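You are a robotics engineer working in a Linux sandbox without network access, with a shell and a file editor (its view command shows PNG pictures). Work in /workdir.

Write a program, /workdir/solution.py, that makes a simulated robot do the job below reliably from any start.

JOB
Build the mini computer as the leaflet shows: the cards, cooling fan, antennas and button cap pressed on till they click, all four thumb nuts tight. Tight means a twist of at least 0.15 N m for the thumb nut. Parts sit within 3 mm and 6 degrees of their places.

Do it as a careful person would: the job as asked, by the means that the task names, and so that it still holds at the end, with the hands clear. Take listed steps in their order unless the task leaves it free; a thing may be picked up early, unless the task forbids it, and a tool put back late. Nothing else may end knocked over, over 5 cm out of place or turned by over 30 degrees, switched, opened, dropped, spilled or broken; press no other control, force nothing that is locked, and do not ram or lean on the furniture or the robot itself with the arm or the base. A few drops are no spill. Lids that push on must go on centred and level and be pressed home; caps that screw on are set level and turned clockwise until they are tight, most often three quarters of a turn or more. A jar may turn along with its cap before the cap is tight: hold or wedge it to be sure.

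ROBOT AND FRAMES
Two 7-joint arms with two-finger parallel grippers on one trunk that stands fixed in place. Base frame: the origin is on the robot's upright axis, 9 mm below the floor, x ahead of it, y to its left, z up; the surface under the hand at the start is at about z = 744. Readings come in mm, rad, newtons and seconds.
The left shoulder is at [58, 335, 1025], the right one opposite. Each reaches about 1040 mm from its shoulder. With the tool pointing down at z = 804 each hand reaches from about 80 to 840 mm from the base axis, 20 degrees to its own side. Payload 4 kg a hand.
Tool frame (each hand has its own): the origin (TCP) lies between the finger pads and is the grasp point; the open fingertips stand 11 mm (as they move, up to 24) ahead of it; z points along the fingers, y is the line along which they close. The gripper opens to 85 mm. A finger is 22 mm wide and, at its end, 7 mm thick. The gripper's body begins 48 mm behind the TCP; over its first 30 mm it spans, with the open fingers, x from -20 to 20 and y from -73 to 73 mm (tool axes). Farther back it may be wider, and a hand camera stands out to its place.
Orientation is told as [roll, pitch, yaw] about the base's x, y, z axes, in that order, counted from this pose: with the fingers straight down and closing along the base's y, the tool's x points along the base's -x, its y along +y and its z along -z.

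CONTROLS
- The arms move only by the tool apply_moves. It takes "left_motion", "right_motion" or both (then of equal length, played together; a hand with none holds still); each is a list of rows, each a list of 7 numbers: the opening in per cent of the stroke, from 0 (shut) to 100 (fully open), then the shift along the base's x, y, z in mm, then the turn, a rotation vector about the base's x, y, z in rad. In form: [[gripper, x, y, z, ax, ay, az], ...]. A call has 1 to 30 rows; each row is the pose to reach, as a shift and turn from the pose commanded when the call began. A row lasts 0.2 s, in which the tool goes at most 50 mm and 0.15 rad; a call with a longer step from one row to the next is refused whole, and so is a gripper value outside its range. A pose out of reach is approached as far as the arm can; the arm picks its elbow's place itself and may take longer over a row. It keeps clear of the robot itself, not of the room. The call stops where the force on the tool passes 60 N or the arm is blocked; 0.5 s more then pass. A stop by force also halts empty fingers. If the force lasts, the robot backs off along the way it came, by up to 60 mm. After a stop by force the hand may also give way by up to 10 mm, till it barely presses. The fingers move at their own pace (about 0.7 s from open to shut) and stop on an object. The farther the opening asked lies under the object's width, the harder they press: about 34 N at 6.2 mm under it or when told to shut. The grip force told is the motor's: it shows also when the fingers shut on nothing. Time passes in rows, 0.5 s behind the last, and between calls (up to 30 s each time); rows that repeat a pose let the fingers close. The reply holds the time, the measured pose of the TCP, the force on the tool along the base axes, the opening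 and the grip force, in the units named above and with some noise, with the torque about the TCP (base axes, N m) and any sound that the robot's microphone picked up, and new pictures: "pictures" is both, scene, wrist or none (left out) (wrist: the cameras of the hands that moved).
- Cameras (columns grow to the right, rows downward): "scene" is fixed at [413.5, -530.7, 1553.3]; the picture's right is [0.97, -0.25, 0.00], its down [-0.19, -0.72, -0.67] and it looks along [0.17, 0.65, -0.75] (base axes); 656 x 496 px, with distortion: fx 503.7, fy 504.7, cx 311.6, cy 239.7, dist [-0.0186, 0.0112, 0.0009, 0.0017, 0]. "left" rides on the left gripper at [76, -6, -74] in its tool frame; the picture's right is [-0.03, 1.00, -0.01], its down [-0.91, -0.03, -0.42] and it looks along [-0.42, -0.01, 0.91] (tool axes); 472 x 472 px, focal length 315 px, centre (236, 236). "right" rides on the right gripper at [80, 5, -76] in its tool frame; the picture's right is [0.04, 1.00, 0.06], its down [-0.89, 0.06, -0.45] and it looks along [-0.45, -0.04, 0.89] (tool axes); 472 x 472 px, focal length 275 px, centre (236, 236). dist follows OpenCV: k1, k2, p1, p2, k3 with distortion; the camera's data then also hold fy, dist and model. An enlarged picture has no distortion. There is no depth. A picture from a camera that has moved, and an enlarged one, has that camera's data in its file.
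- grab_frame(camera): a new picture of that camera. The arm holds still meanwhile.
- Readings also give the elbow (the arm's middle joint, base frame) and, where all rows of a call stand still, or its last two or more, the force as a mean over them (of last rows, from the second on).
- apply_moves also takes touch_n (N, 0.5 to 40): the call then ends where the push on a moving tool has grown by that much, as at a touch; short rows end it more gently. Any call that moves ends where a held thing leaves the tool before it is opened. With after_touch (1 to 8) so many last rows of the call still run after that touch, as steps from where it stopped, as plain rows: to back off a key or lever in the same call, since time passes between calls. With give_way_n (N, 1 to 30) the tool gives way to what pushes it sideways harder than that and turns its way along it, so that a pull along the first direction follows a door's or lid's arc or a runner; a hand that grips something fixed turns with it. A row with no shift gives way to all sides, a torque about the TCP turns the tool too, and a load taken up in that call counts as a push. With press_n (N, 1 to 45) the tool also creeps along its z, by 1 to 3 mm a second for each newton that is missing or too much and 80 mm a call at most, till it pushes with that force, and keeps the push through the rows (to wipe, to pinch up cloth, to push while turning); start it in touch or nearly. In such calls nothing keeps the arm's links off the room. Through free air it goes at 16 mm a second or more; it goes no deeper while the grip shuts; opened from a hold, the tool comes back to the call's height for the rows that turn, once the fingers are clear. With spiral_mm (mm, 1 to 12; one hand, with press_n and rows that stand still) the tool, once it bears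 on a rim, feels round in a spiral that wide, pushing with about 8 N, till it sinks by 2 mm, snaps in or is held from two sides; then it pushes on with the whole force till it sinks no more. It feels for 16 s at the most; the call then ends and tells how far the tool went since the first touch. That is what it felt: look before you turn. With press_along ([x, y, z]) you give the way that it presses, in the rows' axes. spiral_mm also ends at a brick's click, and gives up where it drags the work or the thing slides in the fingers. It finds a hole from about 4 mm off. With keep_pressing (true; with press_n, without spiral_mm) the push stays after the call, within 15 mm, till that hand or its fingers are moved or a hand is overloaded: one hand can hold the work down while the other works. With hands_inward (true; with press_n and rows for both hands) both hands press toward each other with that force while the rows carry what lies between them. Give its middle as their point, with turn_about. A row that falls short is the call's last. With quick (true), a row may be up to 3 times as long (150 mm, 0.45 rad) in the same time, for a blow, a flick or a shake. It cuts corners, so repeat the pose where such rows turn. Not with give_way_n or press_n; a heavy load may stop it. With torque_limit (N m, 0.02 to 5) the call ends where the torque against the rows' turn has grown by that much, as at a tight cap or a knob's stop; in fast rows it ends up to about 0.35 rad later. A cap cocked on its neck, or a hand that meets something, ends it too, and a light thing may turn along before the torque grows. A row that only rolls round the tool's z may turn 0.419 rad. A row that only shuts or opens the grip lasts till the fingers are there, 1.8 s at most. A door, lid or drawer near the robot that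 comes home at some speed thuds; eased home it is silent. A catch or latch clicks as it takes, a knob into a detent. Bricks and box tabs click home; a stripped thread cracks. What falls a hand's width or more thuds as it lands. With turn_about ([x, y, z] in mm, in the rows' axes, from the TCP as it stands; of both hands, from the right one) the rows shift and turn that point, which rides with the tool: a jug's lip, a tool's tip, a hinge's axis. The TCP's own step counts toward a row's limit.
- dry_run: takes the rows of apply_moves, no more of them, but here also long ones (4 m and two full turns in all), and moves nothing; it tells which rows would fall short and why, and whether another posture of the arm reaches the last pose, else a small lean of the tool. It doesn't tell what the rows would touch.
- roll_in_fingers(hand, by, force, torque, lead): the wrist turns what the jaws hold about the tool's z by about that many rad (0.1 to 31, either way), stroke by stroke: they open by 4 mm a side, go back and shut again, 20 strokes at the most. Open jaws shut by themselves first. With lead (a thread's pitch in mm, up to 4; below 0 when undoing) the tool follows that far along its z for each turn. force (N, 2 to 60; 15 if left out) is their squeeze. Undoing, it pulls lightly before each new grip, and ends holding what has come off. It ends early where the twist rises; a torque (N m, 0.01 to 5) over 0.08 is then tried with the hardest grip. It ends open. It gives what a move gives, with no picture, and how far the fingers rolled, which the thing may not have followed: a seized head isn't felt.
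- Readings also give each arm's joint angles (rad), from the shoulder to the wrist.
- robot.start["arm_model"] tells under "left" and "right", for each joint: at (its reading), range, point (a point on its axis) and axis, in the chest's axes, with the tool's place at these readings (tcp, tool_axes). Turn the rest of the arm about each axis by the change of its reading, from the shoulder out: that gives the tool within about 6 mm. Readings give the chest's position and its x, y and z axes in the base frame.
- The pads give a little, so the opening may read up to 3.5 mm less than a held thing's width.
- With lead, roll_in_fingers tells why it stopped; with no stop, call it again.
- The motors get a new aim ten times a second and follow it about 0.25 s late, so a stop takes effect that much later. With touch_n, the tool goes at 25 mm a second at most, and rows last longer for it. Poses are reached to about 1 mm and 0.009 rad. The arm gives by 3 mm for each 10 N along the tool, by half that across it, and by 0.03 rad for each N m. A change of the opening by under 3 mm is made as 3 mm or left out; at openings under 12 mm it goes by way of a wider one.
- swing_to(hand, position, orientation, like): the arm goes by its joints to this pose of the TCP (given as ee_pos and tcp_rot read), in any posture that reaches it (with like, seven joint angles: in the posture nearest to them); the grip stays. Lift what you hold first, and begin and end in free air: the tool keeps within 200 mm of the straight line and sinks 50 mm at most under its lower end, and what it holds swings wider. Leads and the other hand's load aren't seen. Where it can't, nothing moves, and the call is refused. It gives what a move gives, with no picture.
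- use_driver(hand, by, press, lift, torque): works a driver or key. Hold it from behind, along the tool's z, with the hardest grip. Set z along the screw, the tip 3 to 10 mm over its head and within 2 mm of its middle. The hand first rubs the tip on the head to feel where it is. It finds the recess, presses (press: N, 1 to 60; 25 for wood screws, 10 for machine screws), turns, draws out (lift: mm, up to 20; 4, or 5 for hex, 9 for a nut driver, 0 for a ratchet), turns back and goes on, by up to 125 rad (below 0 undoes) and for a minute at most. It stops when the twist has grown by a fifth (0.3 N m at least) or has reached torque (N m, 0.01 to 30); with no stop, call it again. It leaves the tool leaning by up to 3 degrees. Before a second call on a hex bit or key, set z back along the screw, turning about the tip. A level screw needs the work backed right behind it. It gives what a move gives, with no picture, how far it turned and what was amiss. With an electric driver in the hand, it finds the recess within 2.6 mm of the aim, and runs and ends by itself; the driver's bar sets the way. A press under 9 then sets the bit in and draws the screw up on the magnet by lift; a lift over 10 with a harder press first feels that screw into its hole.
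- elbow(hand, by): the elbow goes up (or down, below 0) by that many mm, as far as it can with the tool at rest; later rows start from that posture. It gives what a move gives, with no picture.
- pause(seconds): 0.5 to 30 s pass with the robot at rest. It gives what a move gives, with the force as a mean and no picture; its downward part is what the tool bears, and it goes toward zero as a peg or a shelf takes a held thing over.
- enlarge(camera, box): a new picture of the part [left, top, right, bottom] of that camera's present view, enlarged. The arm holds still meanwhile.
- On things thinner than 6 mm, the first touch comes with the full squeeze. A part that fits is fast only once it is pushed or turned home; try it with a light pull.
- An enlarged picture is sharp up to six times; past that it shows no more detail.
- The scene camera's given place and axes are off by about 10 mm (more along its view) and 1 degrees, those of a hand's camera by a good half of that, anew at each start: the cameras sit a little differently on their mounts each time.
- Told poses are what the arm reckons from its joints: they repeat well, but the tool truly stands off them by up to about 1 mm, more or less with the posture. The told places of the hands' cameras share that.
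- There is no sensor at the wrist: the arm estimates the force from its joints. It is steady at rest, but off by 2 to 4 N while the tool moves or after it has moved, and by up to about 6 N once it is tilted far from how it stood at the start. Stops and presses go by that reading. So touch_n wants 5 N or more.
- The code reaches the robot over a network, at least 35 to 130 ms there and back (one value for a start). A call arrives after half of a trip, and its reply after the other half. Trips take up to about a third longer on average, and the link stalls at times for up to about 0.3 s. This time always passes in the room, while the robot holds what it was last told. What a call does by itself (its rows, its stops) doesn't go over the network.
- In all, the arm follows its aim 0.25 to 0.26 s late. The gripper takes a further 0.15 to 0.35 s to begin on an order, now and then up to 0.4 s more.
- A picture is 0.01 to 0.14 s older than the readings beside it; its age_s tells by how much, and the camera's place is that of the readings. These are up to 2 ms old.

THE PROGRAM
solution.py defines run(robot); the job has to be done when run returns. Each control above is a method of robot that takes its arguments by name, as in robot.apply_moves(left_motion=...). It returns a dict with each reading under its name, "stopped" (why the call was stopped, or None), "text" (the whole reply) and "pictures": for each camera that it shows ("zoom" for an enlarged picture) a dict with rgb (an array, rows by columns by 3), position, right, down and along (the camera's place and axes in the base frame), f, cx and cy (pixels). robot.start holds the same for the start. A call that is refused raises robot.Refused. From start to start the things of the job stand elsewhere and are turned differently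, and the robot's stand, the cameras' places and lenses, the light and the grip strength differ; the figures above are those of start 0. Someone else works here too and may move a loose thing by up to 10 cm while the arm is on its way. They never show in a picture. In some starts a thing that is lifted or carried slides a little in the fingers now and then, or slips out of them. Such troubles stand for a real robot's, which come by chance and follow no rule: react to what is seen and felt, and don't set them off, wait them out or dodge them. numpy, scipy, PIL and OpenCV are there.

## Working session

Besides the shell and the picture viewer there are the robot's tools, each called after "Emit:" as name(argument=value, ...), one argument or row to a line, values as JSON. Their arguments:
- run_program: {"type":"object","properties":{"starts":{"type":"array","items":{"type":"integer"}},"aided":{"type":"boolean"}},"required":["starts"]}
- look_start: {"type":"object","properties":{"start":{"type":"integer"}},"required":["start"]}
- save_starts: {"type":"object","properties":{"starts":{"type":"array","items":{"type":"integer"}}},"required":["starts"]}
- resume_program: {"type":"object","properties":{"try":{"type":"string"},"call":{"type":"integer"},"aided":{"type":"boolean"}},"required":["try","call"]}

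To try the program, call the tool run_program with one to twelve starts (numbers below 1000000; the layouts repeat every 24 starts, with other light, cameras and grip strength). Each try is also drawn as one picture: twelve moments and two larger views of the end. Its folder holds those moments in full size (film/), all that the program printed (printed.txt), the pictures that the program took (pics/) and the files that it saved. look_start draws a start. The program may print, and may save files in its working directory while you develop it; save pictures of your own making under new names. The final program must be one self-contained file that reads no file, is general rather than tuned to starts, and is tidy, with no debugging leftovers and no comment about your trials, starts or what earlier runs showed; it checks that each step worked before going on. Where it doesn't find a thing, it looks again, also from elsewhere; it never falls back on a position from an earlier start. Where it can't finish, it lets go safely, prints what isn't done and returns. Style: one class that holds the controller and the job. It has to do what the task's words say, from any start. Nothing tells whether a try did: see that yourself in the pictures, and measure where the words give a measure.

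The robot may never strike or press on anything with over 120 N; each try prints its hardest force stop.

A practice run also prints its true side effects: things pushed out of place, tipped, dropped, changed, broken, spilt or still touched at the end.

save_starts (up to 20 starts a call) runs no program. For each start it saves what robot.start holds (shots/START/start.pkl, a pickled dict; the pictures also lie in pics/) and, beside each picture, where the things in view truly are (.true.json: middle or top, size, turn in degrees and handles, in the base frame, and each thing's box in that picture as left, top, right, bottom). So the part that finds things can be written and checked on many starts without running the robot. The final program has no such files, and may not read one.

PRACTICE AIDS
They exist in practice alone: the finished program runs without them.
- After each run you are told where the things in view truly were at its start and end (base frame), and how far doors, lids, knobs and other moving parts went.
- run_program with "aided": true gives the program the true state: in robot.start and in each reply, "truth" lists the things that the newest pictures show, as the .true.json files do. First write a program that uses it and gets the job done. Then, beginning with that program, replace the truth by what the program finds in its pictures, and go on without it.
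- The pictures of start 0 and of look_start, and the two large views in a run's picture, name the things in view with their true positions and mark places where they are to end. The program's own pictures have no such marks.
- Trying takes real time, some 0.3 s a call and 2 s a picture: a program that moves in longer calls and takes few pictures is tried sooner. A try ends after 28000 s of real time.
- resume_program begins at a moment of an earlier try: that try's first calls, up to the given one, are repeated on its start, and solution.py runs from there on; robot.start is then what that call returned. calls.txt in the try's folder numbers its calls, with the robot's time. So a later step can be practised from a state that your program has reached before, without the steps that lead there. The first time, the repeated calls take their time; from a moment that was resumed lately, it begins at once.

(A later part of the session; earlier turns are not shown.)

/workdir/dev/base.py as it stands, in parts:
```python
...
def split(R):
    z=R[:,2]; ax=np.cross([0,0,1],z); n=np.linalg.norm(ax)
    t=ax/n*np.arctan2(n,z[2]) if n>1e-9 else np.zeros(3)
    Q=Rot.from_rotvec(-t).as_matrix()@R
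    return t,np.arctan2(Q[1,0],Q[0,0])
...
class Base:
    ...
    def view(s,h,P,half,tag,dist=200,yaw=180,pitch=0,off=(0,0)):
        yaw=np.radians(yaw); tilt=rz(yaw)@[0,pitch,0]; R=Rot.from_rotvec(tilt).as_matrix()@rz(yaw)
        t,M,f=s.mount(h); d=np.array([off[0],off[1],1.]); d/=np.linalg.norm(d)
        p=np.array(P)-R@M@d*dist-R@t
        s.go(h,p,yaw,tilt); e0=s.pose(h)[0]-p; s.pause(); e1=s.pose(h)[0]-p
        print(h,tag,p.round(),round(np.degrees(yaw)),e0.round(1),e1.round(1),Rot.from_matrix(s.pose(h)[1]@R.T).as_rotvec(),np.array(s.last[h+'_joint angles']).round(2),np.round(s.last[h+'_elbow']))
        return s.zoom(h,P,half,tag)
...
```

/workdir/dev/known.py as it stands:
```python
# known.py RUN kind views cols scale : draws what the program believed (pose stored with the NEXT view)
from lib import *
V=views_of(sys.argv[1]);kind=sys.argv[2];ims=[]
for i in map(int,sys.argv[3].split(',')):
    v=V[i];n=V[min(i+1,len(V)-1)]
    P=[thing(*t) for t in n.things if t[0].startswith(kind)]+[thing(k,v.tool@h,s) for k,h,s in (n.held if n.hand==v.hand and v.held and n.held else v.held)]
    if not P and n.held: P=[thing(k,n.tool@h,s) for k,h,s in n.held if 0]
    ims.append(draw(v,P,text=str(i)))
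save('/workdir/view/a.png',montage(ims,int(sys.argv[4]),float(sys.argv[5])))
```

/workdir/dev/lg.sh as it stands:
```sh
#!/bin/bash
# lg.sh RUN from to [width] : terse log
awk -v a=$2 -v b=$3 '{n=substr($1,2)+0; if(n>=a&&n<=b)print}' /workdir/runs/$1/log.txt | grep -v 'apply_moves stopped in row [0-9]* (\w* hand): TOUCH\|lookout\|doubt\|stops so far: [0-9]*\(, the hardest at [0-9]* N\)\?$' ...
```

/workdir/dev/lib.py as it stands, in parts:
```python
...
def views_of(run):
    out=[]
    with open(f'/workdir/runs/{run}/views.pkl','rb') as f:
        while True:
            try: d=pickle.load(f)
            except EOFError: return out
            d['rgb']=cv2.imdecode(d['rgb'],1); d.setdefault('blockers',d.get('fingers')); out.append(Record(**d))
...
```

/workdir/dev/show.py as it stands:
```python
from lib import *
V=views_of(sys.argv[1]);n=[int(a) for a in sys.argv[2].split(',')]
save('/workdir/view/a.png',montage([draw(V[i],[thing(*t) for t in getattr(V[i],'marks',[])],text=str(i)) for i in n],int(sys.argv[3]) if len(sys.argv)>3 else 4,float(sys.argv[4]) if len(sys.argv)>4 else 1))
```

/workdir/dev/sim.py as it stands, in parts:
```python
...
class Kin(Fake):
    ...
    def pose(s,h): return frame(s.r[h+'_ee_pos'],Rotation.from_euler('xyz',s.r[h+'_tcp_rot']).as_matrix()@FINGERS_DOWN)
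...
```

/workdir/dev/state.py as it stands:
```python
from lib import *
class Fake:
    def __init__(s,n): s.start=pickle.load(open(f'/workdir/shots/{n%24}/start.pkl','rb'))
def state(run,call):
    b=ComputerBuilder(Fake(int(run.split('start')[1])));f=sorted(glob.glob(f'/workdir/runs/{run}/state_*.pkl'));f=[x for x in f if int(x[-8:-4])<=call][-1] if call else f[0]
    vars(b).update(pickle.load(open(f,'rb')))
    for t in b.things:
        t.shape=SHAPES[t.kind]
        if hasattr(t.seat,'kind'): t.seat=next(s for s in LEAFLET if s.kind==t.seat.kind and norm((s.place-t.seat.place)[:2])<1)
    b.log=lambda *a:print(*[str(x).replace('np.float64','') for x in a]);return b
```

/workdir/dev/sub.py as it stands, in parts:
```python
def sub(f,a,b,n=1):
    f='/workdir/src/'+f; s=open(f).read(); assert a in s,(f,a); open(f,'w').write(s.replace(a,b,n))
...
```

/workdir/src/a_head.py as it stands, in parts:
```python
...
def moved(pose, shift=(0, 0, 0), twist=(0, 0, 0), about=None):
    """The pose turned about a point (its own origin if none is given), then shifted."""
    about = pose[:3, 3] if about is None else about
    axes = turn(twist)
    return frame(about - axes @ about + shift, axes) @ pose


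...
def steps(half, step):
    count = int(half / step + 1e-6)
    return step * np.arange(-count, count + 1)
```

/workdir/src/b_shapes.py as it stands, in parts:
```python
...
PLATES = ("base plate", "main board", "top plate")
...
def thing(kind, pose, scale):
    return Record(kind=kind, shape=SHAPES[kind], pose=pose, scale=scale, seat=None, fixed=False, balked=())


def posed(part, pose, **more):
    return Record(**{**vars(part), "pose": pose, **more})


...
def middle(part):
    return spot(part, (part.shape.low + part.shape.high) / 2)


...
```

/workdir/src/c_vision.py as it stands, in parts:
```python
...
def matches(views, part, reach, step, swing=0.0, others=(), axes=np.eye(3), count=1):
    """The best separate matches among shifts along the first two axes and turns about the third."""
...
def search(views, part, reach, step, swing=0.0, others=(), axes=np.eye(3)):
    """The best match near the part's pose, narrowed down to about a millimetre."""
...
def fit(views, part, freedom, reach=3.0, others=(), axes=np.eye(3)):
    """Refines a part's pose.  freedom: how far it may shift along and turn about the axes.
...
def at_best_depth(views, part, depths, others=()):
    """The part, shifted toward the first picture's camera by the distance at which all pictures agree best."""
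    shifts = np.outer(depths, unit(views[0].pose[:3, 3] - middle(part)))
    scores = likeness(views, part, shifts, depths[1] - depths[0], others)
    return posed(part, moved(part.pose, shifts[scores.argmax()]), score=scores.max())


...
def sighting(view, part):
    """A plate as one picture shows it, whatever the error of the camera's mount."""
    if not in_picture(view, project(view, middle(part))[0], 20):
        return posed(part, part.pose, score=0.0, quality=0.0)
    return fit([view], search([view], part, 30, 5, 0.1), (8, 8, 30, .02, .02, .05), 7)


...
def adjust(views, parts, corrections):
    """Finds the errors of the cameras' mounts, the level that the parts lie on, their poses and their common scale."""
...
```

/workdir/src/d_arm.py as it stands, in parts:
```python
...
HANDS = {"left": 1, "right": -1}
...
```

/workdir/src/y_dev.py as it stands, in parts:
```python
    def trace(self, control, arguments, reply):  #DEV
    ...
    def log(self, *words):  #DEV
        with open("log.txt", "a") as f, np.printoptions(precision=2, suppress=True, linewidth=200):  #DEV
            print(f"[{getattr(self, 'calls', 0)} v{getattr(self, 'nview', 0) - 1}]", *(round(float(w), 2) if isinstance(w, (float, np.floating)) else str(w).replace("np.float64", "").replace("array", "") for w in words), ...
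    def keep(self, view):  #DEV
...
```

```bash
cd /workdir; dev/lg.sh 025_start8 1190 1330 170 | grep -v "apply_moves the" | head -64
```

```text
[1191 v323] look button cap [ 0.1  -0.15 -0.69] 177.26 0.69 1.0 177.26 1.0 1.0
[1196 v323] gripped 16.3 16.59 73.3 [-0.6  -0.87  0.71]
[1198 v324] hold button cap [-0.36 -0.   -0.41] -0.0 0.94 [-3.68 -1.2  -0.2 ] 2.64 0.94 w 16.3
[1198 v324] aside [485.38 180.69 739.59] [-0.99 -0.13  0.  ] -3.01 [-0.07  0.51  0.  ]
[1201 v325] hold button cap [-0.14  0.    0.25] -0.0 0.98 [ 0.2  -1.18  0.14] -0.74 1.0 w 16.3
[1202 v325] apply_moves stops so far: 3 | stopped in row 10 (left hand): TOUCH
[1204 v325] grasps 264
[1204 v325] plan right 0 7.3 [485.38 180.69 739.59] 0.13 [ 0.07 -0.52  0.  ] 16.59
[1210 v327] look button cap [ 0.72 -0.25  0.09] 85.43 0.67 0.99 85.43 0.99 0.53
[1215 v327] gripped 16.3 16.59 73.4 [-0.34  0.21  0.07]
[1217 v328] hold button cap [ 0.03  0.   -0.59] 0.0 0.91 [ 0.81 -2.08 -0.43] 0.25 1.0 w 16.3
[1217 v328] aside [480.   180.   731.37] [0. 0. 1.] 2.75 [-0.4  -0.97  0.  ]
[1220 v329] hold button cap [ 1.72 -0.   -0.23] -0.0 0.81 [5.53 2.12 0.01] 12.1 0.94 w 16.3
[1223 v329] plan left 2 0.21 [480.   180.   731.37] 2.62 [-0.07 -0.13  0.  ] 16.59
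[1229 v331] look button cap [-1.28  0.36  0.13] 0.0 0.68 1.0 0.32 1.0 1.0
[1234 v331] gripped 16.3 16.59 73.6 [0.7  0.67 0.52]
[1236 v332] hold button cap [-0.23 -0.    0.11] -0.0 1.0 [ 4.77 -2.4  -0.29] -8.5 0.51 w 16.3
[1239 v333] hold button cap [ 0.3  -0.   -0.12] -0.0 0.97 [ 3.3  -2.4  -0.26] -8.67 0.55 w 16.3
[1240 v334] work top plate [ 0.04 -0.51] -0.07 0.57 0.98 328
[1243 v334] touch [0.25 0.07 1.21] [0, 1.1, 6.3]
[1244 v334] press 22 [691.6  31.  825. ] [-1.2, 1.6, 21.4]
[1245 v334] press 35 [690.9  31.4 824. ] [-1, 1.5, 34.5]
[1248 v334] ===== antenna
[1248 v334] plan right 2 0.21 [ 728.64 -318.88  738.78] 3.14 [0. 0. 0.] 8.34
[1254 v336] look antenna [-1.21  2.29 -0.02] 0.0 0.72 0.97 0.12 0.98 0.97
[1259 v336] gripped 8.9 8.34 73.9 [-0.62 -0.5   0.39]
[1261 v337] hold antenna [ 0.3   0.   -0.83] 0.0 0.99 [10.43  2.39 -0.54] -14.15 0.73 w 8.9
[1264 v337] short of goal [ 26.86 -63.34  35.3 ] [ 0.   -0.    0.01]
[1266 v338] hold antenna [-0.19 -0.    0.21] 0.0 0.98 [12.06  2.4   0.4 ] -16.07 0.88 w 8.9
[1267 v339] work top plate [-0.3   0.09] -0.31 0.58 0.98 332
[1269 v339] short of goal [ 20.7  -52.24  41.44] [ 0.02 -0.01  0.01]
[1273 v339] touch [ 19.7  -49.74  32.15] [-2.5, -2, 1.8]
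[1274 v339] spiral [ 19.   -51.44  -0.45] [-1.3, -2, 9.7]
[1275 v339] press 22 [624.4 -86.9 849. ] [-1.4, -2.9, 22.2]
[1276 v339] press 35 [624.6 -87.1 848.9] [-2.3, -3.3, 33.5]
[1277 v339] press 45 [624.8 -87.5 848.8] [-2.9, -3.7, 43.8]
[1278 v339] press 45 [624.8 -87.4 848.8] [-2.8, -4.1, 44.8]
[1279 v339] spiral [ 19.1  -58.94 -35.45] [-1, -0.5, 2.7]
[1280 v339] press 22 [625.  -93.  813.9] [-2.7, -1.6, 21.3]
[1281 v339] press 35 [625.  -93.3 813.6] [-2.7, -1.2, 35.3]
[1282 v339] press 45 [625.  -93.4 813.5] [-2.8, -1.1, 44.9]
[1283 v339] press 45 [625.  -93.5 813.5] [-2.8, -1, 44.9]
[1283 v339] TROUBLE the antenna doesn't go into its seat
[1285 v339] ===== again
[1287 v339] short of goal [ 12.1  -43.94  34.69] [ 0.02 -0.03  0.01]
[1289 v340] hold antenna [-0.97  0.   -0.45] -0.0 0.97 [11.35  2.4  -0.2 ] -15.99 0.9 w 8.9
[1290 v341] work top plate [ 0.4 -0.5] -0.26 0.57 0.98 344
[1292 v341] short of goal [ 11.79 -41.85  49.6 ] [ 0.02 -0.03  0.01]
[1297 v341] touch [ 11.39 -39.85  34.52] [-3.1, -0.9, 1.3]
[1298 v341] spiral [ 15.29 -39.05   0.62] [-2.5, 1.7, 10.8]
[1299 v341] press 22 [620.9 -73.4 849.3] [-2.8, -0.8, 21]
[1300 v341] press 35 [620.5 -72.8 849.2] [-1.8, -1.7, 32.8]
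[1301 v341] press 45 [620.5 -72.5 849.1] [-3.8, -2.4, 44.6]
[1302 v341] press 45 [620.5 -72.4 849.1] [-2.4, -2.5, 44.5]
[1303 v341] spiral [ 15.49 -34.85   0.42] [-4.6, -0.5, 10.3]
[1304 v341] press 22 [620.9 -69.2 849. ] [-5, -0.9, 22]
[1305 v341] press 35 [620.6 -69.1 848.9] [-5, -1.9, 34.3]
[1306 v341] press 45 [620.4 -69.1 848.8] [-5.4, -2.4, 45.7]
[1307 v341] press 45 [620.5 -69.1 848.8] [-5, -2.2, 43.5]
[1307 v341] TROUBLE the antenna doesn't go into its seat
[1309 v341] ===== again
[1309 v341] aside [480.   180.   731.37] [0. 0. 1.] -2.62 [0. 0. 0.]
[1311 v341] short of goal [ 139.03 -248.05   90.66] [ 0.04 -0.04 -0.6 ]
[1313 v342] hold antenna [-0.81  0.    0.92] -0.0 0.98 [12.16  2.4   0.33] -16.14 0.94 w 8.9
```

```bash
cd /workdir; for n in 1196 1200 1206 1207 1225 1234 1238 1248 1249 1250 1251 1262 1263 1264 1265; do grep "^$n " runs/025_start8/trace.txt | sed 's/ F \[.*\] w/ w/; s/stops so far: [0-9]*//' | cut -c1-330; done
```

```text
1196 apply_moves left {'left_motion': 2} t 1891.6 [524.5, -152.6, 754.3] [-0.003, 1.101, -2.547] w 16.3 73.3 q [1.346, 1.485, 0.452, 0.698, 0.611, 1.37, -2.072] [159.0, -77.9, 1057.9] ['']
1200 apply_moves left {'left_motion': 7} t 1901.4 [497.6, 181.8, 780.8] [0.0, -0.522, -3.009] w 16.3 73.7 q [0.099, 1.037, -0.232, 1.218, 0.003, 1.384, -0.401] [419.9, 299.9, 1240.1] ['']
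1206 apply_moves right {'right_motion': 24} t 1916.8 [424.0, 68.1, 862.4] [0.29, -0.302, -0.67] w 84.7 0.1 q [0.766, 0.632, -0.365, 1.777, 0.906, 0.709, 0.787] [242.1, -163.0, 1365.9] ['']
1207 apply_moves right {'right_motion': 9} t 1919.2 [442.5, 225.6, 817.9] [-0.002, -0.522, 0.129] w 84.7 0.1 q [0.949, 0.972, -0.426, 1.297, 1.073, 0.935, 1.428] [266.0, -52.1, 1264.0] ['']
1225 elbow right {'hand': 'right', 'by': 150} t 1955.5 [350.3, -560.2, 1040.1] [0.002, -0.003, 2.645] w 22.1 0.1 q [1.726, -0.215, 2.299, 1.716, 0.168, 1.29, 0.038] [89.1, -411.1, 1436.9] ['right hand out of reach, approached as far as the arm can: row 1', '']
1234 apply_moves left {'left_motion': 2} t 1967.1 [477.8, 182.2, 760.0] [0.007, 0.15, 2.611] w 16.3 73.6 q [0.152, 0.702, -0.225, 2.016, 0.356, 0.309, -0.117] [328.0, 294.1, 1347.0] ['']
1238 apply_moves left {'left_motion': 1} t 1975.6 [690.3, 31.9, 860.5] [-0.007, 0.152, 2.03] w 16.3 73.9 q [0.234, 1.061, -0.503, 0.812, 0.374, 1.215, 0.532] [417.0, 251.3, 1233.2] ['']
1248 apply_moves left {'left_motion': 5} t 1990.8 [688.3, 30.8, 856.6] [-0.026, 0.175, 2.01] w 22.1 0.1 q [0.223, 1.037, -0.494, 0.883, 0.367, 1.14, 0.539] [412.9, 256.2, 1240.9] ['']
1249 apply_moves left {'left_motion': 16} t 1994.8 [377.4, 442.5, 1040.1] [0.005, -0.002, -2.899] w 22.1 0.0 q [-0.496, 0.094, -0.161, 1.782, 0.01, 1.269, 0.091] [90.9, 353.2, 1444.0] ['']
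1250 apply_moves right {'right_motion': 14} t 1998.1 [713.4, -368.4, 852.7] [0.0, 0.002, 3.14] w 22.1 0.0 q [2.796, -1.082, 2.409, 0.89, 0.651, 1.353, -0.218] [413.1, -439.9, 1226.0] ['']
1251 elbow right {'hand': 'right', 'by': 150} t 1999.9 [713.5, -368.1, 852.9] [0.0, 0.002, 3.141] w 22.1 0.0 q [2.957, -1.005, 2.901, 0.878, 0.213, 1.276, -0.009] [412.0, -376.8, 1252.0] ['right hand out of reach, approached as far as the arm can: row 1', '']
1262 apply_moves right {'right_motion': 24} t 2019.3 [632.9, -98.0, 921.1] [-0.002, 0.002, 3.082] w 8.9 74.1 q [3.06, -1.232, 1.576, 1.007, 1.279, 1.74, -1.009] [454.3, -351.1, 1170.1] ['right hand out of reach, approached as far as the arm can: row 17 (row 17: joint 1 at its end (1 is at the shoulder); short by 22.0 mm and 0.0 
1263 apply_moves right {'right_motion': 1} t 2020.0 [632.9, -98.0, 921.1] [-0.002, 0.004, 3.082] w 8.9 73.7 q [3.06, -1.232, 1.58, 1.007, 1.278, 1.74, -1.007] [454.0, -351.0, 1170.9] ['']
1264 elbow right {'hand': 'right', 'by': 150} t 2021.0 [633.0, -97.8, 921.4] [-0.003, 0.004, 3.082] w 8.9 73.4 q [3.06, -1.192, 1.665, 1.009, 1.203, 1.689, -0.99] [447.9, -349.9, 1185.9] ['right hand out of reach, approached as far as the arm can: row 1', '']
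1265 apply_moves right {'right_motion': 5} t 2022.1 [630.0, -91.7, 917.0] [-0.009, 0.005, 3.075] w 8.9 73.6 q [3.061, -1.262, 1.524, 1.028, 1.328, 1.758, -1.045] [459.1, -350.0, 1159.1] ['right hand out of reach, approached as far as the arm can: row 1 (row 1: joint 1 at its end (1 is at the shoulder); short by 31.0 mm and 0.017
```

View /workdir/runs/025_start8/film.png

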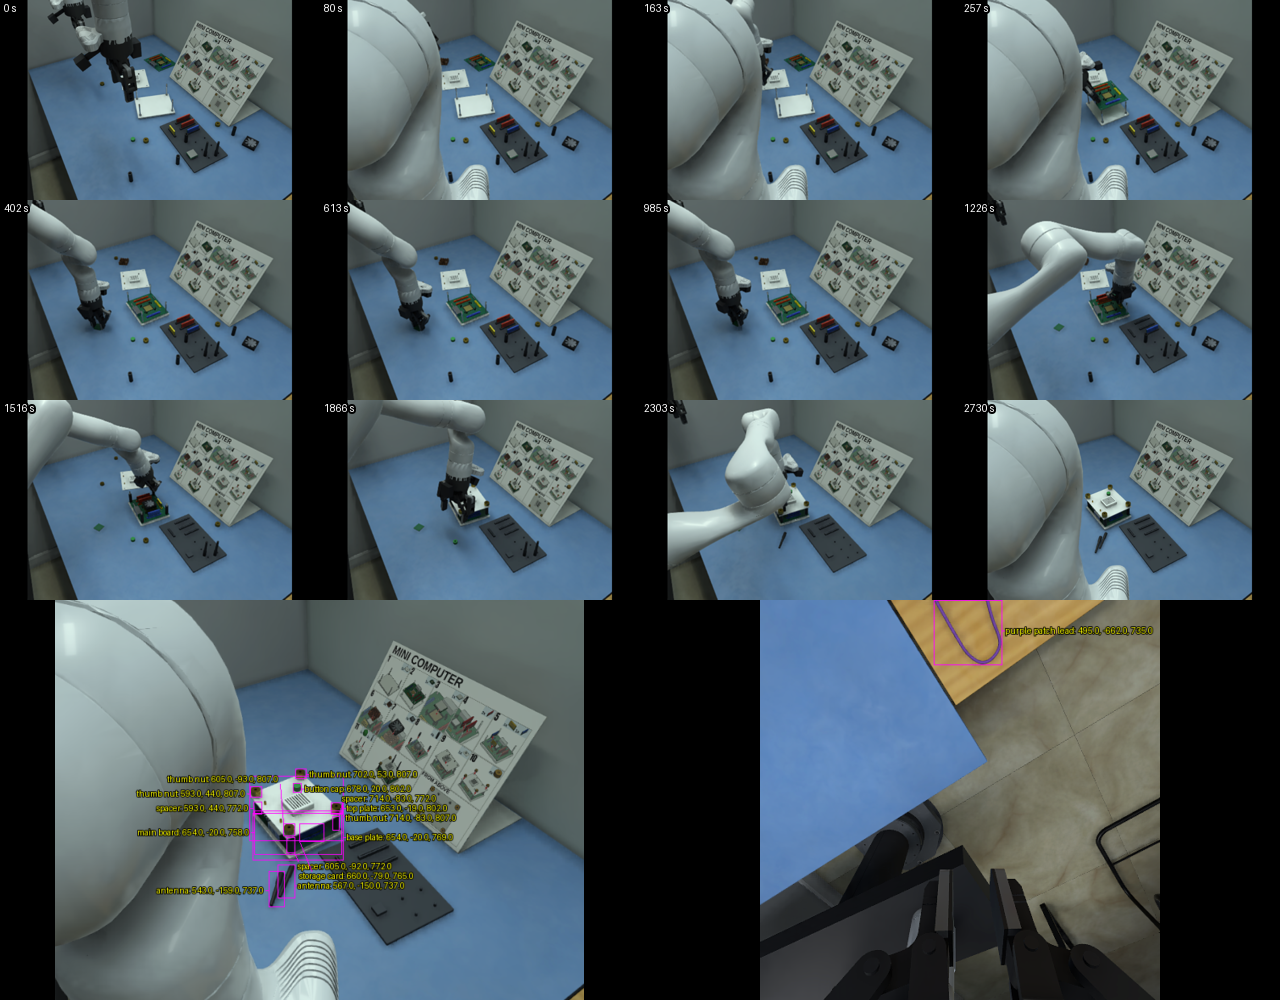

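```bash
cd /workdir; python3 - <<'P'
import re,glob
for f in sorted(glob.glob('runs/025_*/trace.txt')):
    m={'left':[],'right':[]}
    for l in open(f):
        w=l.split();q=eval(re.search(r' q (\[.*?\])',l).group(1));m[w[2]].append((q[1],int(w[0])))
    print(f[9:-10],{h:(min(v),sum(a<0 for a,_ in v)) for h,v in m.items()},open(f.replace('trace','log')).read().count('short of goal'))
P
sed -i "s/| grep -v 'apply_moves stopped in row/| sed 's\/stops so far: [0-9]*\\\\(, the hardest at [0-9]* N\\\\)\\\\?\\\\( | \\\\)\\\\?\/\/' | grep -v '] [a-z_]* \$\\\\|apply_moves stopped in row/" dev/lg.sh; cat dev/lg.sh | tail -1; dev/lg.sh 025_start3 120 300 170 | grep -v "apply_moves the\|hold \|work " | head -60
```

```text
start0 {'left': ((-0.035, 33), 2), 'right': ((0.012, 9), 0)} 0
start1 {'left': ((0.042, 18), 0), 'right': ((-0.007, 9), 2)} 0
start11 {'left': ((-0.003, 18), 2), 'right': ((0.003, 9), 0)} 0
start12 {'left': ((-0.014, 18), 2), 'right': ((0.033, 9), 0)} 1
start13 {'left': ((0.017, 19), 0), 'right': ((-0.012, 10), 2)} 0
start14 {'left': ((0.079, 18), 0), 'right': ((0.014, 9), 0)} 0
start15 {'left': ((-0.028, 311), 22), 'right': ((0.058, 10), 0)} 0
start2 {'left': ((-0.03, 32), 4), 'right': ((-0.023, 491), 4)} 3
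start3 {'left': ((0.035, 26), 0), 'right': ((-0.171, 983), 2)} 0
start4 {'left': ((0.037, 18), 0), 'right': ((0.007, 9), 0)} 0
start6 {'left': ((0.021, 18), 0), 'right': ((0.019, 9), 0)} 0
start8 {'left': ((-0.026, 1473), 2), 'right': ((-1.302, 1281), 146)} 10
awk -v a=$2 -v b=$3 '{n=substr($1,2)+0; if(n>=a&&n<=b)print}' /workdir/runs/$1/log.txt | sed 's/stops so far: [0-9]*\(, the hardest at [0-9]* N\)\?\( | \)\?//' | grep -v '] [a-z_]* $\|apply_moves stopped in row [0-9]* (\w* hand): TOUCH\|lookout\|doubt\|stops so far: [0-9]*\(, the hardest at [0-9]* N\)\?$' | sed 's/(\([0-9.]*\))/\1/g; s/\.0\([],]\)/\1/g' | cut -c1-${4:-170}
[122 v40] TROUBLE the fingers met something beside the processor
[123 v40] ===== again
[123 v40] plan right 2 2.32 [ 680.3  -304.67  733.22] 1.88 [-0.14 -0.05  0.  ] 32.0
[127 v42] look processor [-2.34  2.56  0.11] 0.0 0.55 0.68 3.0 0.67 0.68
[130 v42] TROUBLE the fingers met something beside the processor
[131 v42] ===== again
[131 v42] plan right 2 4.26 [ 677.97 -302.11  733.32] -2.83 [ 0.05 -0.14  0.  ] 32.0
[135 v44] look processor [ 2.18 -2.64 -0.45] 0.0 0.56 0.73 1.59 0.74 0.73
[138 v44] TROUBLE the fingers met something beside the processor
[139 v44] ===== again
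[139 v44] plan right 2 4.34 [ 680.14 -304.75  732.87] 1.88 [-0.14 -0.05  0.  ] 32.0
[143 v46] look processor [-2.35  2.49  0.85] 0.0 0.55 0.66 2.27 0.66 0.66
[146 v46] TROUBLE the fingers met something beside the processor
[147 v46] ===== again
[147 v46] plan right 2 6.26 [ 677.8  -302.26  733.72] -2.83 [ 0.05 -0.14  0.  ] 32.0
[151 v48] look processor [ 2.46 -2.42 -0.54] 0.0 0.58 0.78 1.6 0.73 0.78
[154 v48] TROUBLE the fingers met something beside the processor
[155 v48] ===== again
[155 v48] plan right 2 6.32 [ 680.26 -304.69  733.18] 1.88 [-0.14 -0.05  0.  ] 32.0
[159 v50] look processor [-2.34  2.81  0.22] 0.0 0.56 0.69 2.38 0.69 0.69
[162 v50] TROUBLE the fingers met something beside the processor
[162 v50] GIVE UP processor
[163 v50] ===== memory stick
[163 v50] plan right 2 0.56 [ 717.76 -159.47  732.84] -2.9 [ 0.07 -0.29  0.  ] 4.52
[167 v52] look memory stick [-0.03 -3.77 -6.93] 0.0 0.56 0.84 1.17 0.83 0.84
[172 v52] gripped 7.7 4.52 88.0 [ 0.6  -0.73 -0.28]
[175 v53] DROP memory stick [ 713.8 -165.   893.7]
[176 v53] apply_moves heard: thud, thud
[177 v53] TROUBLE dropped
[177 v53] ===== again
[184 v56] gone memory stick [ 709.25 -127.09  747.52]
[184 v56] gone processor [ 677.91 -301.88  735.75]
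[184 v56] gone antenna [ 757.51 -303.92  770.62]
[184 v56] gone antenna [ 746.46 -331.36  770.62]
[184 v56] gone spacer [ 677.72 -205.17  754.48]
[184 v56] memory stick [([710, -143, 744], 68, 0.43, 0.61), ([715, -156, 749], 14, 0.35, 0.55), ([706, -48, 731], 99, 0.25, 0.49), ([731, -45, 733], 99, 0.14, 0.49)]
[190 v59] memory stick [([716, -158, 751], 9, 0.41, 0.68), ([710, -145, 736], 100, 0.43, 0.62), ([708, -142, 744], 35, 0.36, 0.51), ([712, -143, 741], 74, 0.3, 0.6)]
[196 v62] memory stick [([706, -47, 732], 84, 0.32, 0.42), ([706, -47, 732], 84, 0.32, 0.42), ([706, -47, 732], 84, 0.32, 0.41), ([730, -44, 732], 84, 0.3, 0.4)]
[202 v65] memory stick [([704, -43, 739], 39, 0.2, 0.26)]
[208 v68] memory stick [([710, -141, 744], 72, 0.41, 0.69), ([715, -150, 764], 8, 0.26, 0.48), ([716, -151, 758], 30, 0.26, 0.44), ([717, -139, 744], 65, 0.23, 0.47)]
[215 v71] memory stick [([709, -144, 744], 67, 0.46, 0.7), ([712, -143, 743], 67, 0.44, 0.74), ([712, -143, 742], 75, 0.43, 0.58), ([710, -152, 753], 74, 0.27, 0.4)]
[221 v74] memory stick [([709, -144, 744], 67, 0.5, 0.71), ([710, -145, 739], 106, 0.43, 0.48), ([714, -149, 748], 124, 0.38, 0.53), ([712, -143, 743], 69, 0.32, 0.6)]
[239 v83] processor [([693, -361, 734], 17, 0.42, 0.87), ([695, -151, 740], 27, 0.28, 0.71), ([692, -360, 732], 163, 0.25, 0.66), ([729, -173, 769], 3, 0.23, 0.41)]
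[246 v86] processor [([693, -365, 735], 21, 0.5, 0.64), ([693, -364, 735], 22, 0.52, 0.61), ([692, -364, 734], 17, 0.5, 0.63), ([692, -365, 735], 18, 0.49, 0.64)]
[253 v89] processor [([697, -148, 734], 12, 0.17, 1.0), ([696, -150, 737], 11, 0.17, 0.74), ([695, -140, 757], 102, 0.25, 0.47), ([696, -143, 751], 61, 0.27, 0.42)]
[259 v92] processor [([710, -176, 768], 19, 0.22, 0.31), ([736, -170, 764], 29, 0.21, 0.3), ([710, -177, 762], 4, 0.24, 0.26), ([736, -171, 761], 21, 0.23, 0.27)]
[265 v95] antenna [([784, -423, 731], 92, 0.7, 0.94), ([777, -397, 732], 93, 0.7, 0.94), ([837, -179, 731], 92, 0.35, 0.56), ([707, -169, 762], 88, 0.34, 0.49)]
[271 v98] antenna [([776, -402, 733], 93, 0.68, 0.86), ([776, -402, 733], 93, 0.68, 0.86), ([784, -427, 733], 93, 0.68, 0.86), ([784, -427, 733], 93, 0.68, 0.85)]
[277 v101] antenna [([784, -423, 732], 92, 0.7, 0.94), ([836, -174, 732], 91, 0.36, 0.64), ([738, -195, 752], 109, 0.25, 0.4)]
[284 v104] antenna [([784, -427, 733], 93, 0.68, 0.86), ([784, -427, 733], 93, 0.68, 0.85), ([785, -428, 737], 85, 0.3, 0.47), ([784, -423, 740], 111, 0.26, 0.45)]
[290 v107] gone antenna [ 776.24 -402.13  733.43]
[290 v107] gone antenna [ 783.81 -427.45  733.19]
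[290 v107] spacer [([677, -256, 740], 90, 0.63, 0.97), ([722, -165, 763], 89, 0.4, 0.63), ([713, -167, 763], 90, 0.4, 0.62), ([717, -166, 763], 89, 0.4, 0.62)]
[296 v110] spacer [([678, -259, 741], 90, 0.57, 0.62), ([678, -259, 741], 90, 0.57, 0.62), ([676, -259, 741], 88, 0.55, 0.6), ([676, -259, 741], 88, 0.55, 0.58)]
```

```bash
cd /workdir; dev/lg.sh 025_start3 0 122 330 | grep -v "apply_moves the\|hold " | head -30; cd dev; python3 known.py 025_start3 proc 39,40,41,42 4 0.8
```

```text
[19 v7] stock main 0.31 base 0.24 top  0.19 base 0.14 top  0.08 base 0.07
[49 v21] calibration 0.78 (10, 0.5209435626257732) 22 [(([ -3.4 ,   0.88, -12.2 ]), ([-2.93, -3.02,  5.92])), (([ 4.5 , -8.56, -0.25]), ([  0.5 , -14.7 ,   9.06]))] 725.31 94.11
[49 v21] leaflet [ 3.72  1.16 -6.4 ] 1.0 0.66 0.86
[49 v21] stock main 0.53 top  0.43 base 0.42 base 0.07 top  0.06 main 0.06
[49 v21] stock tray 0.22 tray 0.21 tray 0.12 tray 0.09
[49 v21] stock heat 0.45 heat 0.35 heat 0.10 heat 0.03
[49 v21] stock cool 0.14 cool 0.08 cool 0.07 cool 0.07
[49 v21] stock memo 0.25 memo 0.20 memo 0.04 memo 0.02 memo 0.02
[49 v21] stock netw 0.22 netw 0.07 netw 0.04 netw 0.02
[49 v21] stock stor 0.06 stor 0.01
[49 v21] stock proc 0.10 proc 0.06 proc 0.06 proc 0.05
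[49 v21] stock spac 0.57 spac 0.53 ante 0.46 ante 0.45 spac 0.41 spac 0.32 ante 0.30 ante 0.28 ante 0.28
[49 v21] stock thum 0.64 thum 0.48 thum 0.46 thum 0.38 thum 0.15 thum 0.03
[49 v21] stock butt 0.25 butt 0.10
[49 v21] ===== base
[49 v21] base move [-40.  -0.   0.] [-0.    0.   -0.26] left 0.07
[55 v23] look base plate [-0.38  0.68  0.04] 0.0 0.55 0.96 0.16 0.96 0.96
[60 v23] gripped 5.5 5.36 86.4 [-0.84 -0.1   0.16]
[72 v27] work base plate [ 0.33 -1.76] -0.66 0.45 0.91 488
[72 v27] ===== main board
[72 v27] plan left 2 0.08 [483.68 261.48 725.31] -2.61 [0. 0. 0.] 20.23
[76 v29] look main board [-0.16  0.26  0.81] 0.0 0.63 0.94 0.2 0.95 0.94
[81 v29] gripped 20.5 20.23 88.1 [-0.57 -0.26 -0.09]
[87 v32] work base plate [-1.25  0.7 ] 0.16 0.4 0.99 150
[91 v32] touch [0.76 0.68 0.42] [0.8, 1.6, 2.1]
[97 v34] seated main board [0.37 1.18 0.33] 0.0 0.61 0.93 0.51 0.94 0.93
[97 v34] ===== processor
[97 v34] plan right 2 0.23 [ 676.42 -297.31  740.36] -2.83 [ 0.05 -0.14  0.  ] 32.0
[102 v36] look processor [ 3.84 -7.54 -7.49] 0.0 0.54 0.72 1.06 0.73 0.72
[106 v36] TROUBLE the fingers met something beside the processor
```

View /workdir/view/a.png

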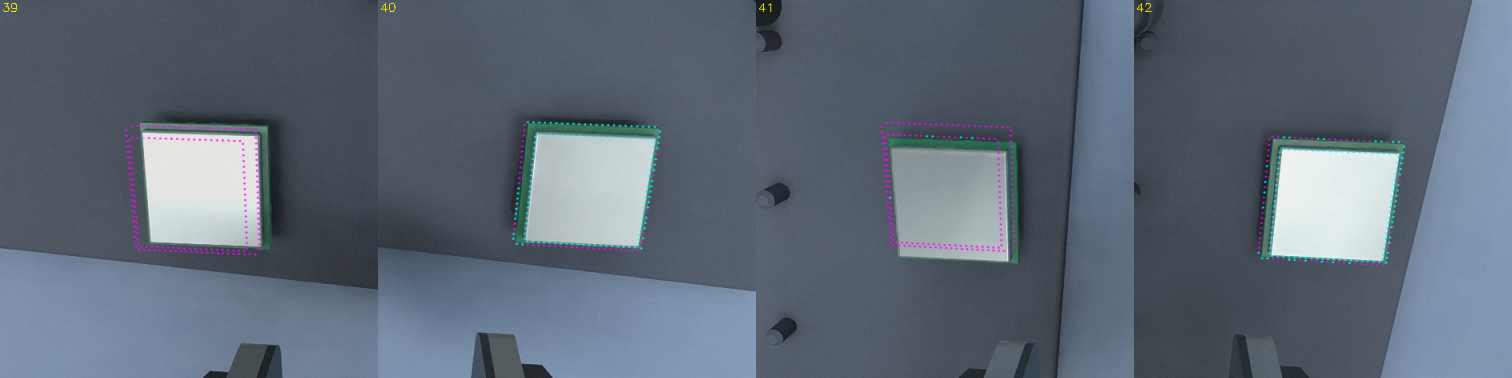

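```bash
cd /workdir; grep -h "calibration\|v7\] stock" runs/025_*/log.txt | sed 's/np.float64//; s/  */ /g' | cut -c1-75 | paste - -; cd dev; python3 show.py 025_start3 0,1,2,3,4,5,6,7,8,9,10,11,12,13,14,15,16,17,18,19,20,21 8 0.45
```

```text
[19 v7] stock base 0.54 main 0.54 top 0.52 base 0.18 base 0.14 base 0.12	[54 v23] calibration 0.82 (23, (0.316861783913983)) 24 [(([-3.43, -5.38, -1
[19 v7] stock top 0.61 base 0.60 main 0.44 base 0.22 top 0.16 base 0.13	[54 v23] calibration 0.97 (28, (0.20478410492556878)) 24 [(([-4.2 , 1.14, -
[19 v7] stock main 0.50 base 0.46 top 0.45 base 0.17 base 0.15 main 0.10	[55 v23] calibration 0.81 (23, (0.2023163154797371)) 24 [(([5.3 , 0.71, 2.0
[19 v7] stock main 0.69 top 0.68 base 0.52 base 0.29 top 0.10 base 0.07	[53 v22] calibration 0.97 (26, (0.31861752883506167)) 23 [(([-1.86, -4.55, 
[20 v7] stock base 0.42 top 0.40 main 0.38 base 0.17 main 0.13 base 0.11	[57 v23] calibration 0.74 (18, (0.346251452671327)) 24 [(([-3.29, -1.53, 2.
[19 v7] stock main 0.70 base 0.51 top 0.27 base 0.20 base 0.19 top 0.14	[50 v21] calibration 0.92 (23, (0.2806845373215881)) 22 [(([-6.54, 1.08, -4
[20 v7] stock top 0.90 main 0.78 base 0.78 base 0.41 base 0.17 top 0.14	[56 v23] calibration 0.97 (28, (0.18866992672622138)) 24 [(([-4.89, -0.02, 
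[19 v7] stock top 0.89 base 0.74 main 0.73 top 0.30 base 0.26 base 0.20	[55 v23] calibration 0.97 (29, (0.1275400253467207)) 24 [(([ 4.04, -5.19, -
[19 v7] stock main 0.31 base 0.24 top 0.19 base 0.14 top 0.08 base 0.07	[49 v21] calibration 0.78 (10, (0.5209435626257732)) 22 [(([ -3.4 , 0.88, -
[19 v7] stock top 0.79 base 0.76 main 0.67 base 0.16 base 0.16 top 0.15	[52 v22] calibration 0.96 (22, (0.19458864061400238)) 23 [(([ 0.28, 3.19, -
[19 v7] stock top 0.87 main 0.74 base 0.41 base 0.26 top 0.15 base 0.09	[56 v23] calibration 0.93 (21, (0.13942696930352325)) 24 [(([4.46, 2.89, 0.
[19 v7] stock top 0.48 main 0.39 base 0.31 base 0.20 base 0.14 base 0.11	[54 v22] calibration 0.9 (22, (0.16984503119433503)) 23 [(([-0.33, -6.38, -
```

View /workdir/view/a.png

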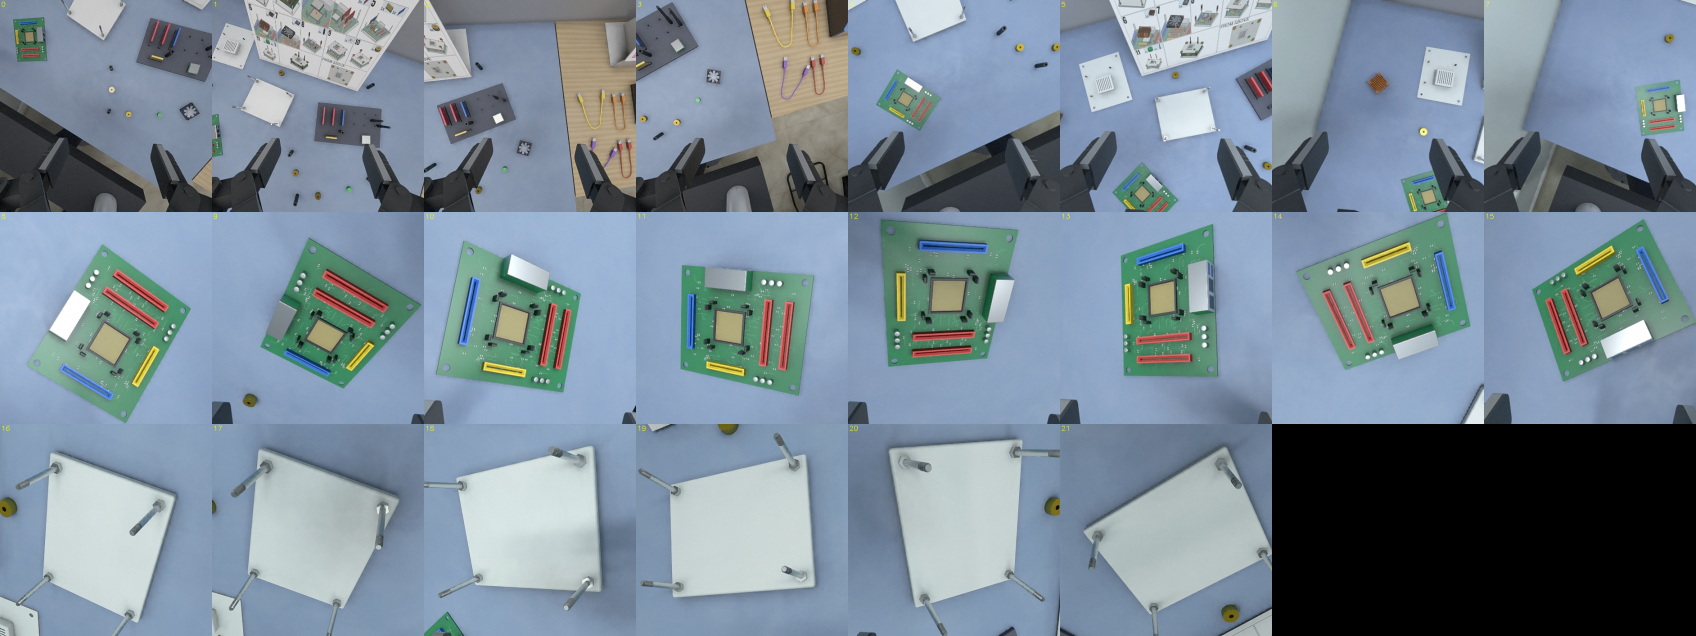

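```bash
cd /workdir/dev; cat sub.py; cat > e.py <<'P'
from sub import *
sub('c_vision.py','''    return fit([view], search([view], part, 30, 5, 0.1), (8, 8, 30, .02, .02, .05), 7)
''','''    sight = view.pose[:3, 3] - middle(part)
    starts = [matches([view], posed(part, moved(part.pose, share * sight)), 30, 5, 0.1)[0] for share in steps(0.12, 0.04)]
    start = at_best_depth([view], search([view], max(starts, key=lambda start: start.score), 5, 2.5, 0.04), steps(12, 2))
    return fit([view], start, (8, 8, 30, .02, .02, .05), 5)
''')
P
python3 e.py; cat > t_cal2.py <<'P'
from state import *
for run in sys.argv[1:]:
    b=state(run,0);V=[v for v in views_of(run) if v.call<=b.calls];P=[]
    for t in b.things:
        if t.kind in PLATES: P.append(thing(t.kind,moved(t.pose,(5,-5,736-t.pose[2,3])),.97))
    for v in V: v.pose=v.told;v.cache={}
    C={h:np.eye(4) for h in HANDS};t0=time.time();o=[]
    for r in range(3):
        s=adjust(V,P,C);o.append(f'{s:.2f} {adjust.info[0]} {adjust.info[1]:.2f} z{P[0].pose[2,3]:.1f} {P[0].scale:.3f}')
    print(run[4:],' | '.join(o),'change',[np.round((C[h]-b.correction[h])[:3,3],1) for h in HANDS],round(time.time()-t0),flush=True)
P
(python3 t_cal2.py 025_start{3,0,13} > /tmp/a 2>&1 & python3 t_cal2.py 025_start{11,12,14} > /tmp/b 2>&1; wait); cat /tmp/a /tmp/b | cut -c1-220
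```

```text
def sub(f,a,b,n=1):
    f='/workdir/src/'+f; s=open(f).read(); assert a in s,(f,a); open(f,'w').write(s.replace(a,b,n))
def swap(f,start,end,new):
    f='/workdir/src/'+f; s=open(f).read(); a=s.index(start); b=s.index(end,a+1) if end else len(s); open(f,'w').write(s[:a]+new+s[b:])
start3 0.97 23 0.26 z728.6 0.936 | 0.94 24 0.26 z728.6 0.936 | 0.95 24 0.25 z728.6 0.936 change [array([-0.1,  1.3, -1.4]), array([-5.9,  1.3, -9. ])] 7
start0 0.93 23 0.24 z743.6 0.993 | 0.93 23 0.23 z743.7 0.994 | 0.91 23 0.24 z743.7 0.994 change [array([-0.1,  0.2,  0. ]), array([ 0.1, -0.2, -0.3])] 5
start13 0.94 28 0.20 z728.7 0.928 | 0.93 29 0.20 z728.6 0.928 | 0.93 29 0.20 z728.6 0.928 change [array([0.1, 1.1, 0.1]), array([ 0.2, -0.1,  0.5])] 7
start11 0.97 25 0.17 z736.9 1.017 | 0.97 26 0.16 z736.9 1.017 | 0.97 26 0.16 z736.9 1.017 change [array([ 0.5,  0.3, -0.1]), array([0.2, 0.1, 0.1])] 7
start12 0.95 26 0.33 z742.8 0.977 | 0.96 26 0.33 z742.8 0.977 | 0.96 26 0.33 z742.8 0.977 change [array([0. , 0.1, 0.1]), array([-0.1,  0. ,  0.1])] 8
start14 0.90 22 0.28 z729.5 0.968 | 0.91 22 0.28 z729.5 0.967 | 0.91 22 0.28 z729.5 0.967 change [array([ 0.1, -0.1, -0.2]), array([ 0.2, -0.4, -0.3])] 7
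```

```bash
cd /workdir; dev/lg.sh 025_start1 190 225 200 | grep -v "apply_moves the\|hold " | head -12; dev/lg.sh 025_start15 150 215 230 | grep -v "apply_moves the\|hold " | sed -n '/DROP/,$p' | head -12; grep -n "heat sink" runs/025_start15/log.txt | cut -c1-200 | head -12;  dev/lg.sh 025_start4 200 270 230 | grep -v "apply_moves the\|hold " | sed -n '/DROP/,$p' | head -14;  tail -12 runs/025_start4/log.txt | cut -c1-200
```

```text
[192 v61] storage card [([707, -402, 751], 3, 0.34, 0.56), ([722, -401, 751], 2, 0.17, 0.34), ([720, -402, 746], 16, 0.17, 0.29), ([580, -250, 745], 91, 0.12, 0.17)]
[198 v64] storage card [([706, -402, 751], 0, 0.54, 0.96), ([706, -402, 751], 0, 0.54, 0.96), ([706, -402, 751], 0, 0.54, 0.96), ([706, -402, 751], 0, 0.54, 0.96)]
[198 v64] plan right 2 0.11 [ 705.99 -401.56  736.46] -3.1 [ 0. -0.  0.] 4.52
[202 v66] look storage card [0.09 0.18 0.76] 0.0 0.55 0.96 0.43 0.94 0.96
[207 v66] gripped 4.8 4.52 48.3 [ 0.5  -0.89  0.67]
[213 v69] work main board [ 2.16 -1.09] 0.31 0.36 0.93 432
[216 v69] touch [0.41 0.07 0.46] [-2.3, 0.5, 3.6]
[217 v69] press 22 [ 588.1 -105.9  787.6] [-2.3, 0.4, 20.7]
[218 v69] apply_moves heard: snap | 
[218 v69] press 35 [ 587.8 -105.9  786.4] [-3.1, 0.5, 34.1]
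[221 v69] ===== heat sink
[221 v69] grasps 0
133:[474 v185] ===== heat sink
135:[474 v185] TROUBLE neither hand can take the heat sink
137:[482 v188] heat sink [([945.0, -485.0, 770.0], 85, (0.11), (0.6)), ([957.0, -562.0, 772.0], 79, (0.05), (0.16)), ([959.0, -550.0, 766.0], 17, (0.04), (0.13))]
138:[488 v191] heat sink [([957.0, -489.0, 771.0], 55, (0.07), (0.68)), ([940.0, -508.0, 770.0], 26, (0.09), (0.38))]
139:[495 v194] heat sink [([934.0, -518.0, 821.0], 83, (0.09), (0.29))]
140:[512 v202] heat sink []
141:[512 v202] TROUBLE the heat sink can't be found
143:[530 v210] heat sink [([508.0, 335.0, 770.0], 79, (0.46), (0.62)), ([489.0, -96.0, 817.0], 87, (0.15), (0.39))]
144:[537 v213] heat sink [([515.0, 347.0, 754.0], 1, (0.64), (0.89)), ([515.0, 347.0, 754.0], 0, (0.64), (0.89)), ([515.0, 347.0, 754.0], 0, (0.64), (0.89)), ([515.0, 347.0, 754.0], 0, (0.64), (0.89))
146:[541 v215] look heat sink [ 0.24 -0.04  0.18] 0.0 0.68 0.85 0.19 0.86 0.85
148:[548 v216] hold heat sink [-0.84 -0.    0.58] -0.0 0.82 [ 3.07 -2.34  0.11] 3.02 0.58 w 48.9
150:[551 v217] hold heat sink [-0.1  -0.   -0.72] -0.0 0.77 [ 4.47  0.02 -0.61] 2.54 0.57 w 48.9
[245 v75] DROP storage card [644.3  85.8 918.1]
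[246 v75] apply_moves heard: thud
[247 v75] TROUBLE dropped
[247 v75] ===== again
[256 v78] storage card [([641, -18, 741], 111, 0.42, 0.79), ([641, -18, 741], 111, 0.42, 0.79), ([582, 216, 764], 29, 0.28, 0.41), ([662, -23, 742], 96, 0.2, 0.41)]
[265 v81] storage card [([641, -18, 740], 103, 0.49, 0.78), ([641, -18, 740], 103, 0.49, 0.76), ([641, -18, 740], 103, 0.49, 0.76), ([641, -18, 740], 103, 0.49, 0.76)]
[265 v81] grasps 191
[265 v81] plan left 0 3.65 [655.98 -20.98 743.14] 2.92 [-0.23 -0.21  0.  ] 60.38
[270 v83] look storage card [-0.53  0.53  0.02] 112.84 0.48 0.69 112.84 0.69 0.18
[340 v100] hold storage card [ 0.49 -0.    0.11] 0.0 0.52 [ 0.54 -0.6   0.2 ] -0.57 0.55 w 60.5
[344 v102] look storage card [ 1.78 -4.29 -1.3 ] 41.71 0.22 0.33 41.71 0.33 0.22
[344 v102] TROUBLE the storage card isn't where it was
[348 v102] ===== again
[348 v102] hand over [452.    16.   878.75] [(16.197337187945305), (32.79919196445748)]
[352 v103] hold storage card [-0.45 -0.    0.04] 0.0 0.52 [-0.62  2.41 -0.32] -0.5 0.62 w 60.5
[356 v105] look storage card [ 1.74 -4.1  -1.66] 41.8 0.21 0.34 41.8 0.34 0.24
[356 v105] TROUBLE the storage card isn't where it was
[356 v105] GIVE UP storage card
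[360 v105] aside [387.85  26.4  731.17] [-0.5   0.87  0.  ] 2.09 [-0.06 -0.06  0.  ]
[362 v105] apply_moves heard: thud | stopped in row 9 (left hand): the held thing left the tool; the commanded pose is now the measured one
[363 v105] apply_moves heard: thud, thud
```

```bash
cd /workdir; dev/lg.sh 025_start4 270 300 200 | head -9; dev/lg.sh 025_start15 120 160 230 | grep -v "apply_moves the\|hold " | sed -n '/DROP/,$p' | head -10; grep "stock" runs/025_start15/log.txt | cut -c1-120 | sed -n 3,6p; cd dev; python3 known.py 025_start4 stor 83,84,85,86,87 5 0.7; cp ../view/a.png /tmp/a1.png; python3 show.py 025_start15 38,39,40,6,7 5 0.7; python3 -c "
import cv2,numpy as np
cv2.imwrite('/workdir/view/a.png',np.vstack([cv2.imread('/tmp/a1.png'),cv2.imread('/workdir/view/a.png')]))"
```

```text
[270 v83] look storage card [-0.53  0.53  0.02] 112.84 0.48 0.69 112.84 0.69 0.18
[275 v83] gripped 60.5 60.38 67.4 [ 0.72 -0.08  3.21]
[277 v84] hold storage card [1.55 0.   0.01] 0.0 0.32 [-3.37  2.04 -0.99] -2.38 0.52 w 60.5
[277 v84] SLID 4.96
[277 v84] hand over [452.    16.   878.75] [16.7388654445677, 32.52837763788554]
[280 v85] hold storage card [ 0.62 -0.   -0.22] 0.0 0.5 [ 0.37  1.51 -0.52] 1.25 0.54 w 60.5
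[284 v87] look storage card [ 1.67 -4.15 -2.03] 42.23 0.21 0.33 42.23 0.33 0.23
[284 v87] TROUBLE the storage card isn't where it was
[288 v87] ===== again
[56 v23] stock tray 0.57 tray 0.56 tray 0.56 tray 0.26
[56 v23] stock heat 0.46 heat 0.44 heat 0.43 heat 0.07
[56 v23] stock cool 0.67 cool 0.20 cool 0.09 cool 0.09
[56 v23] stock memo 0.27 memo 0.19 memo 0.15 memo 0.04 memo 0.03
```

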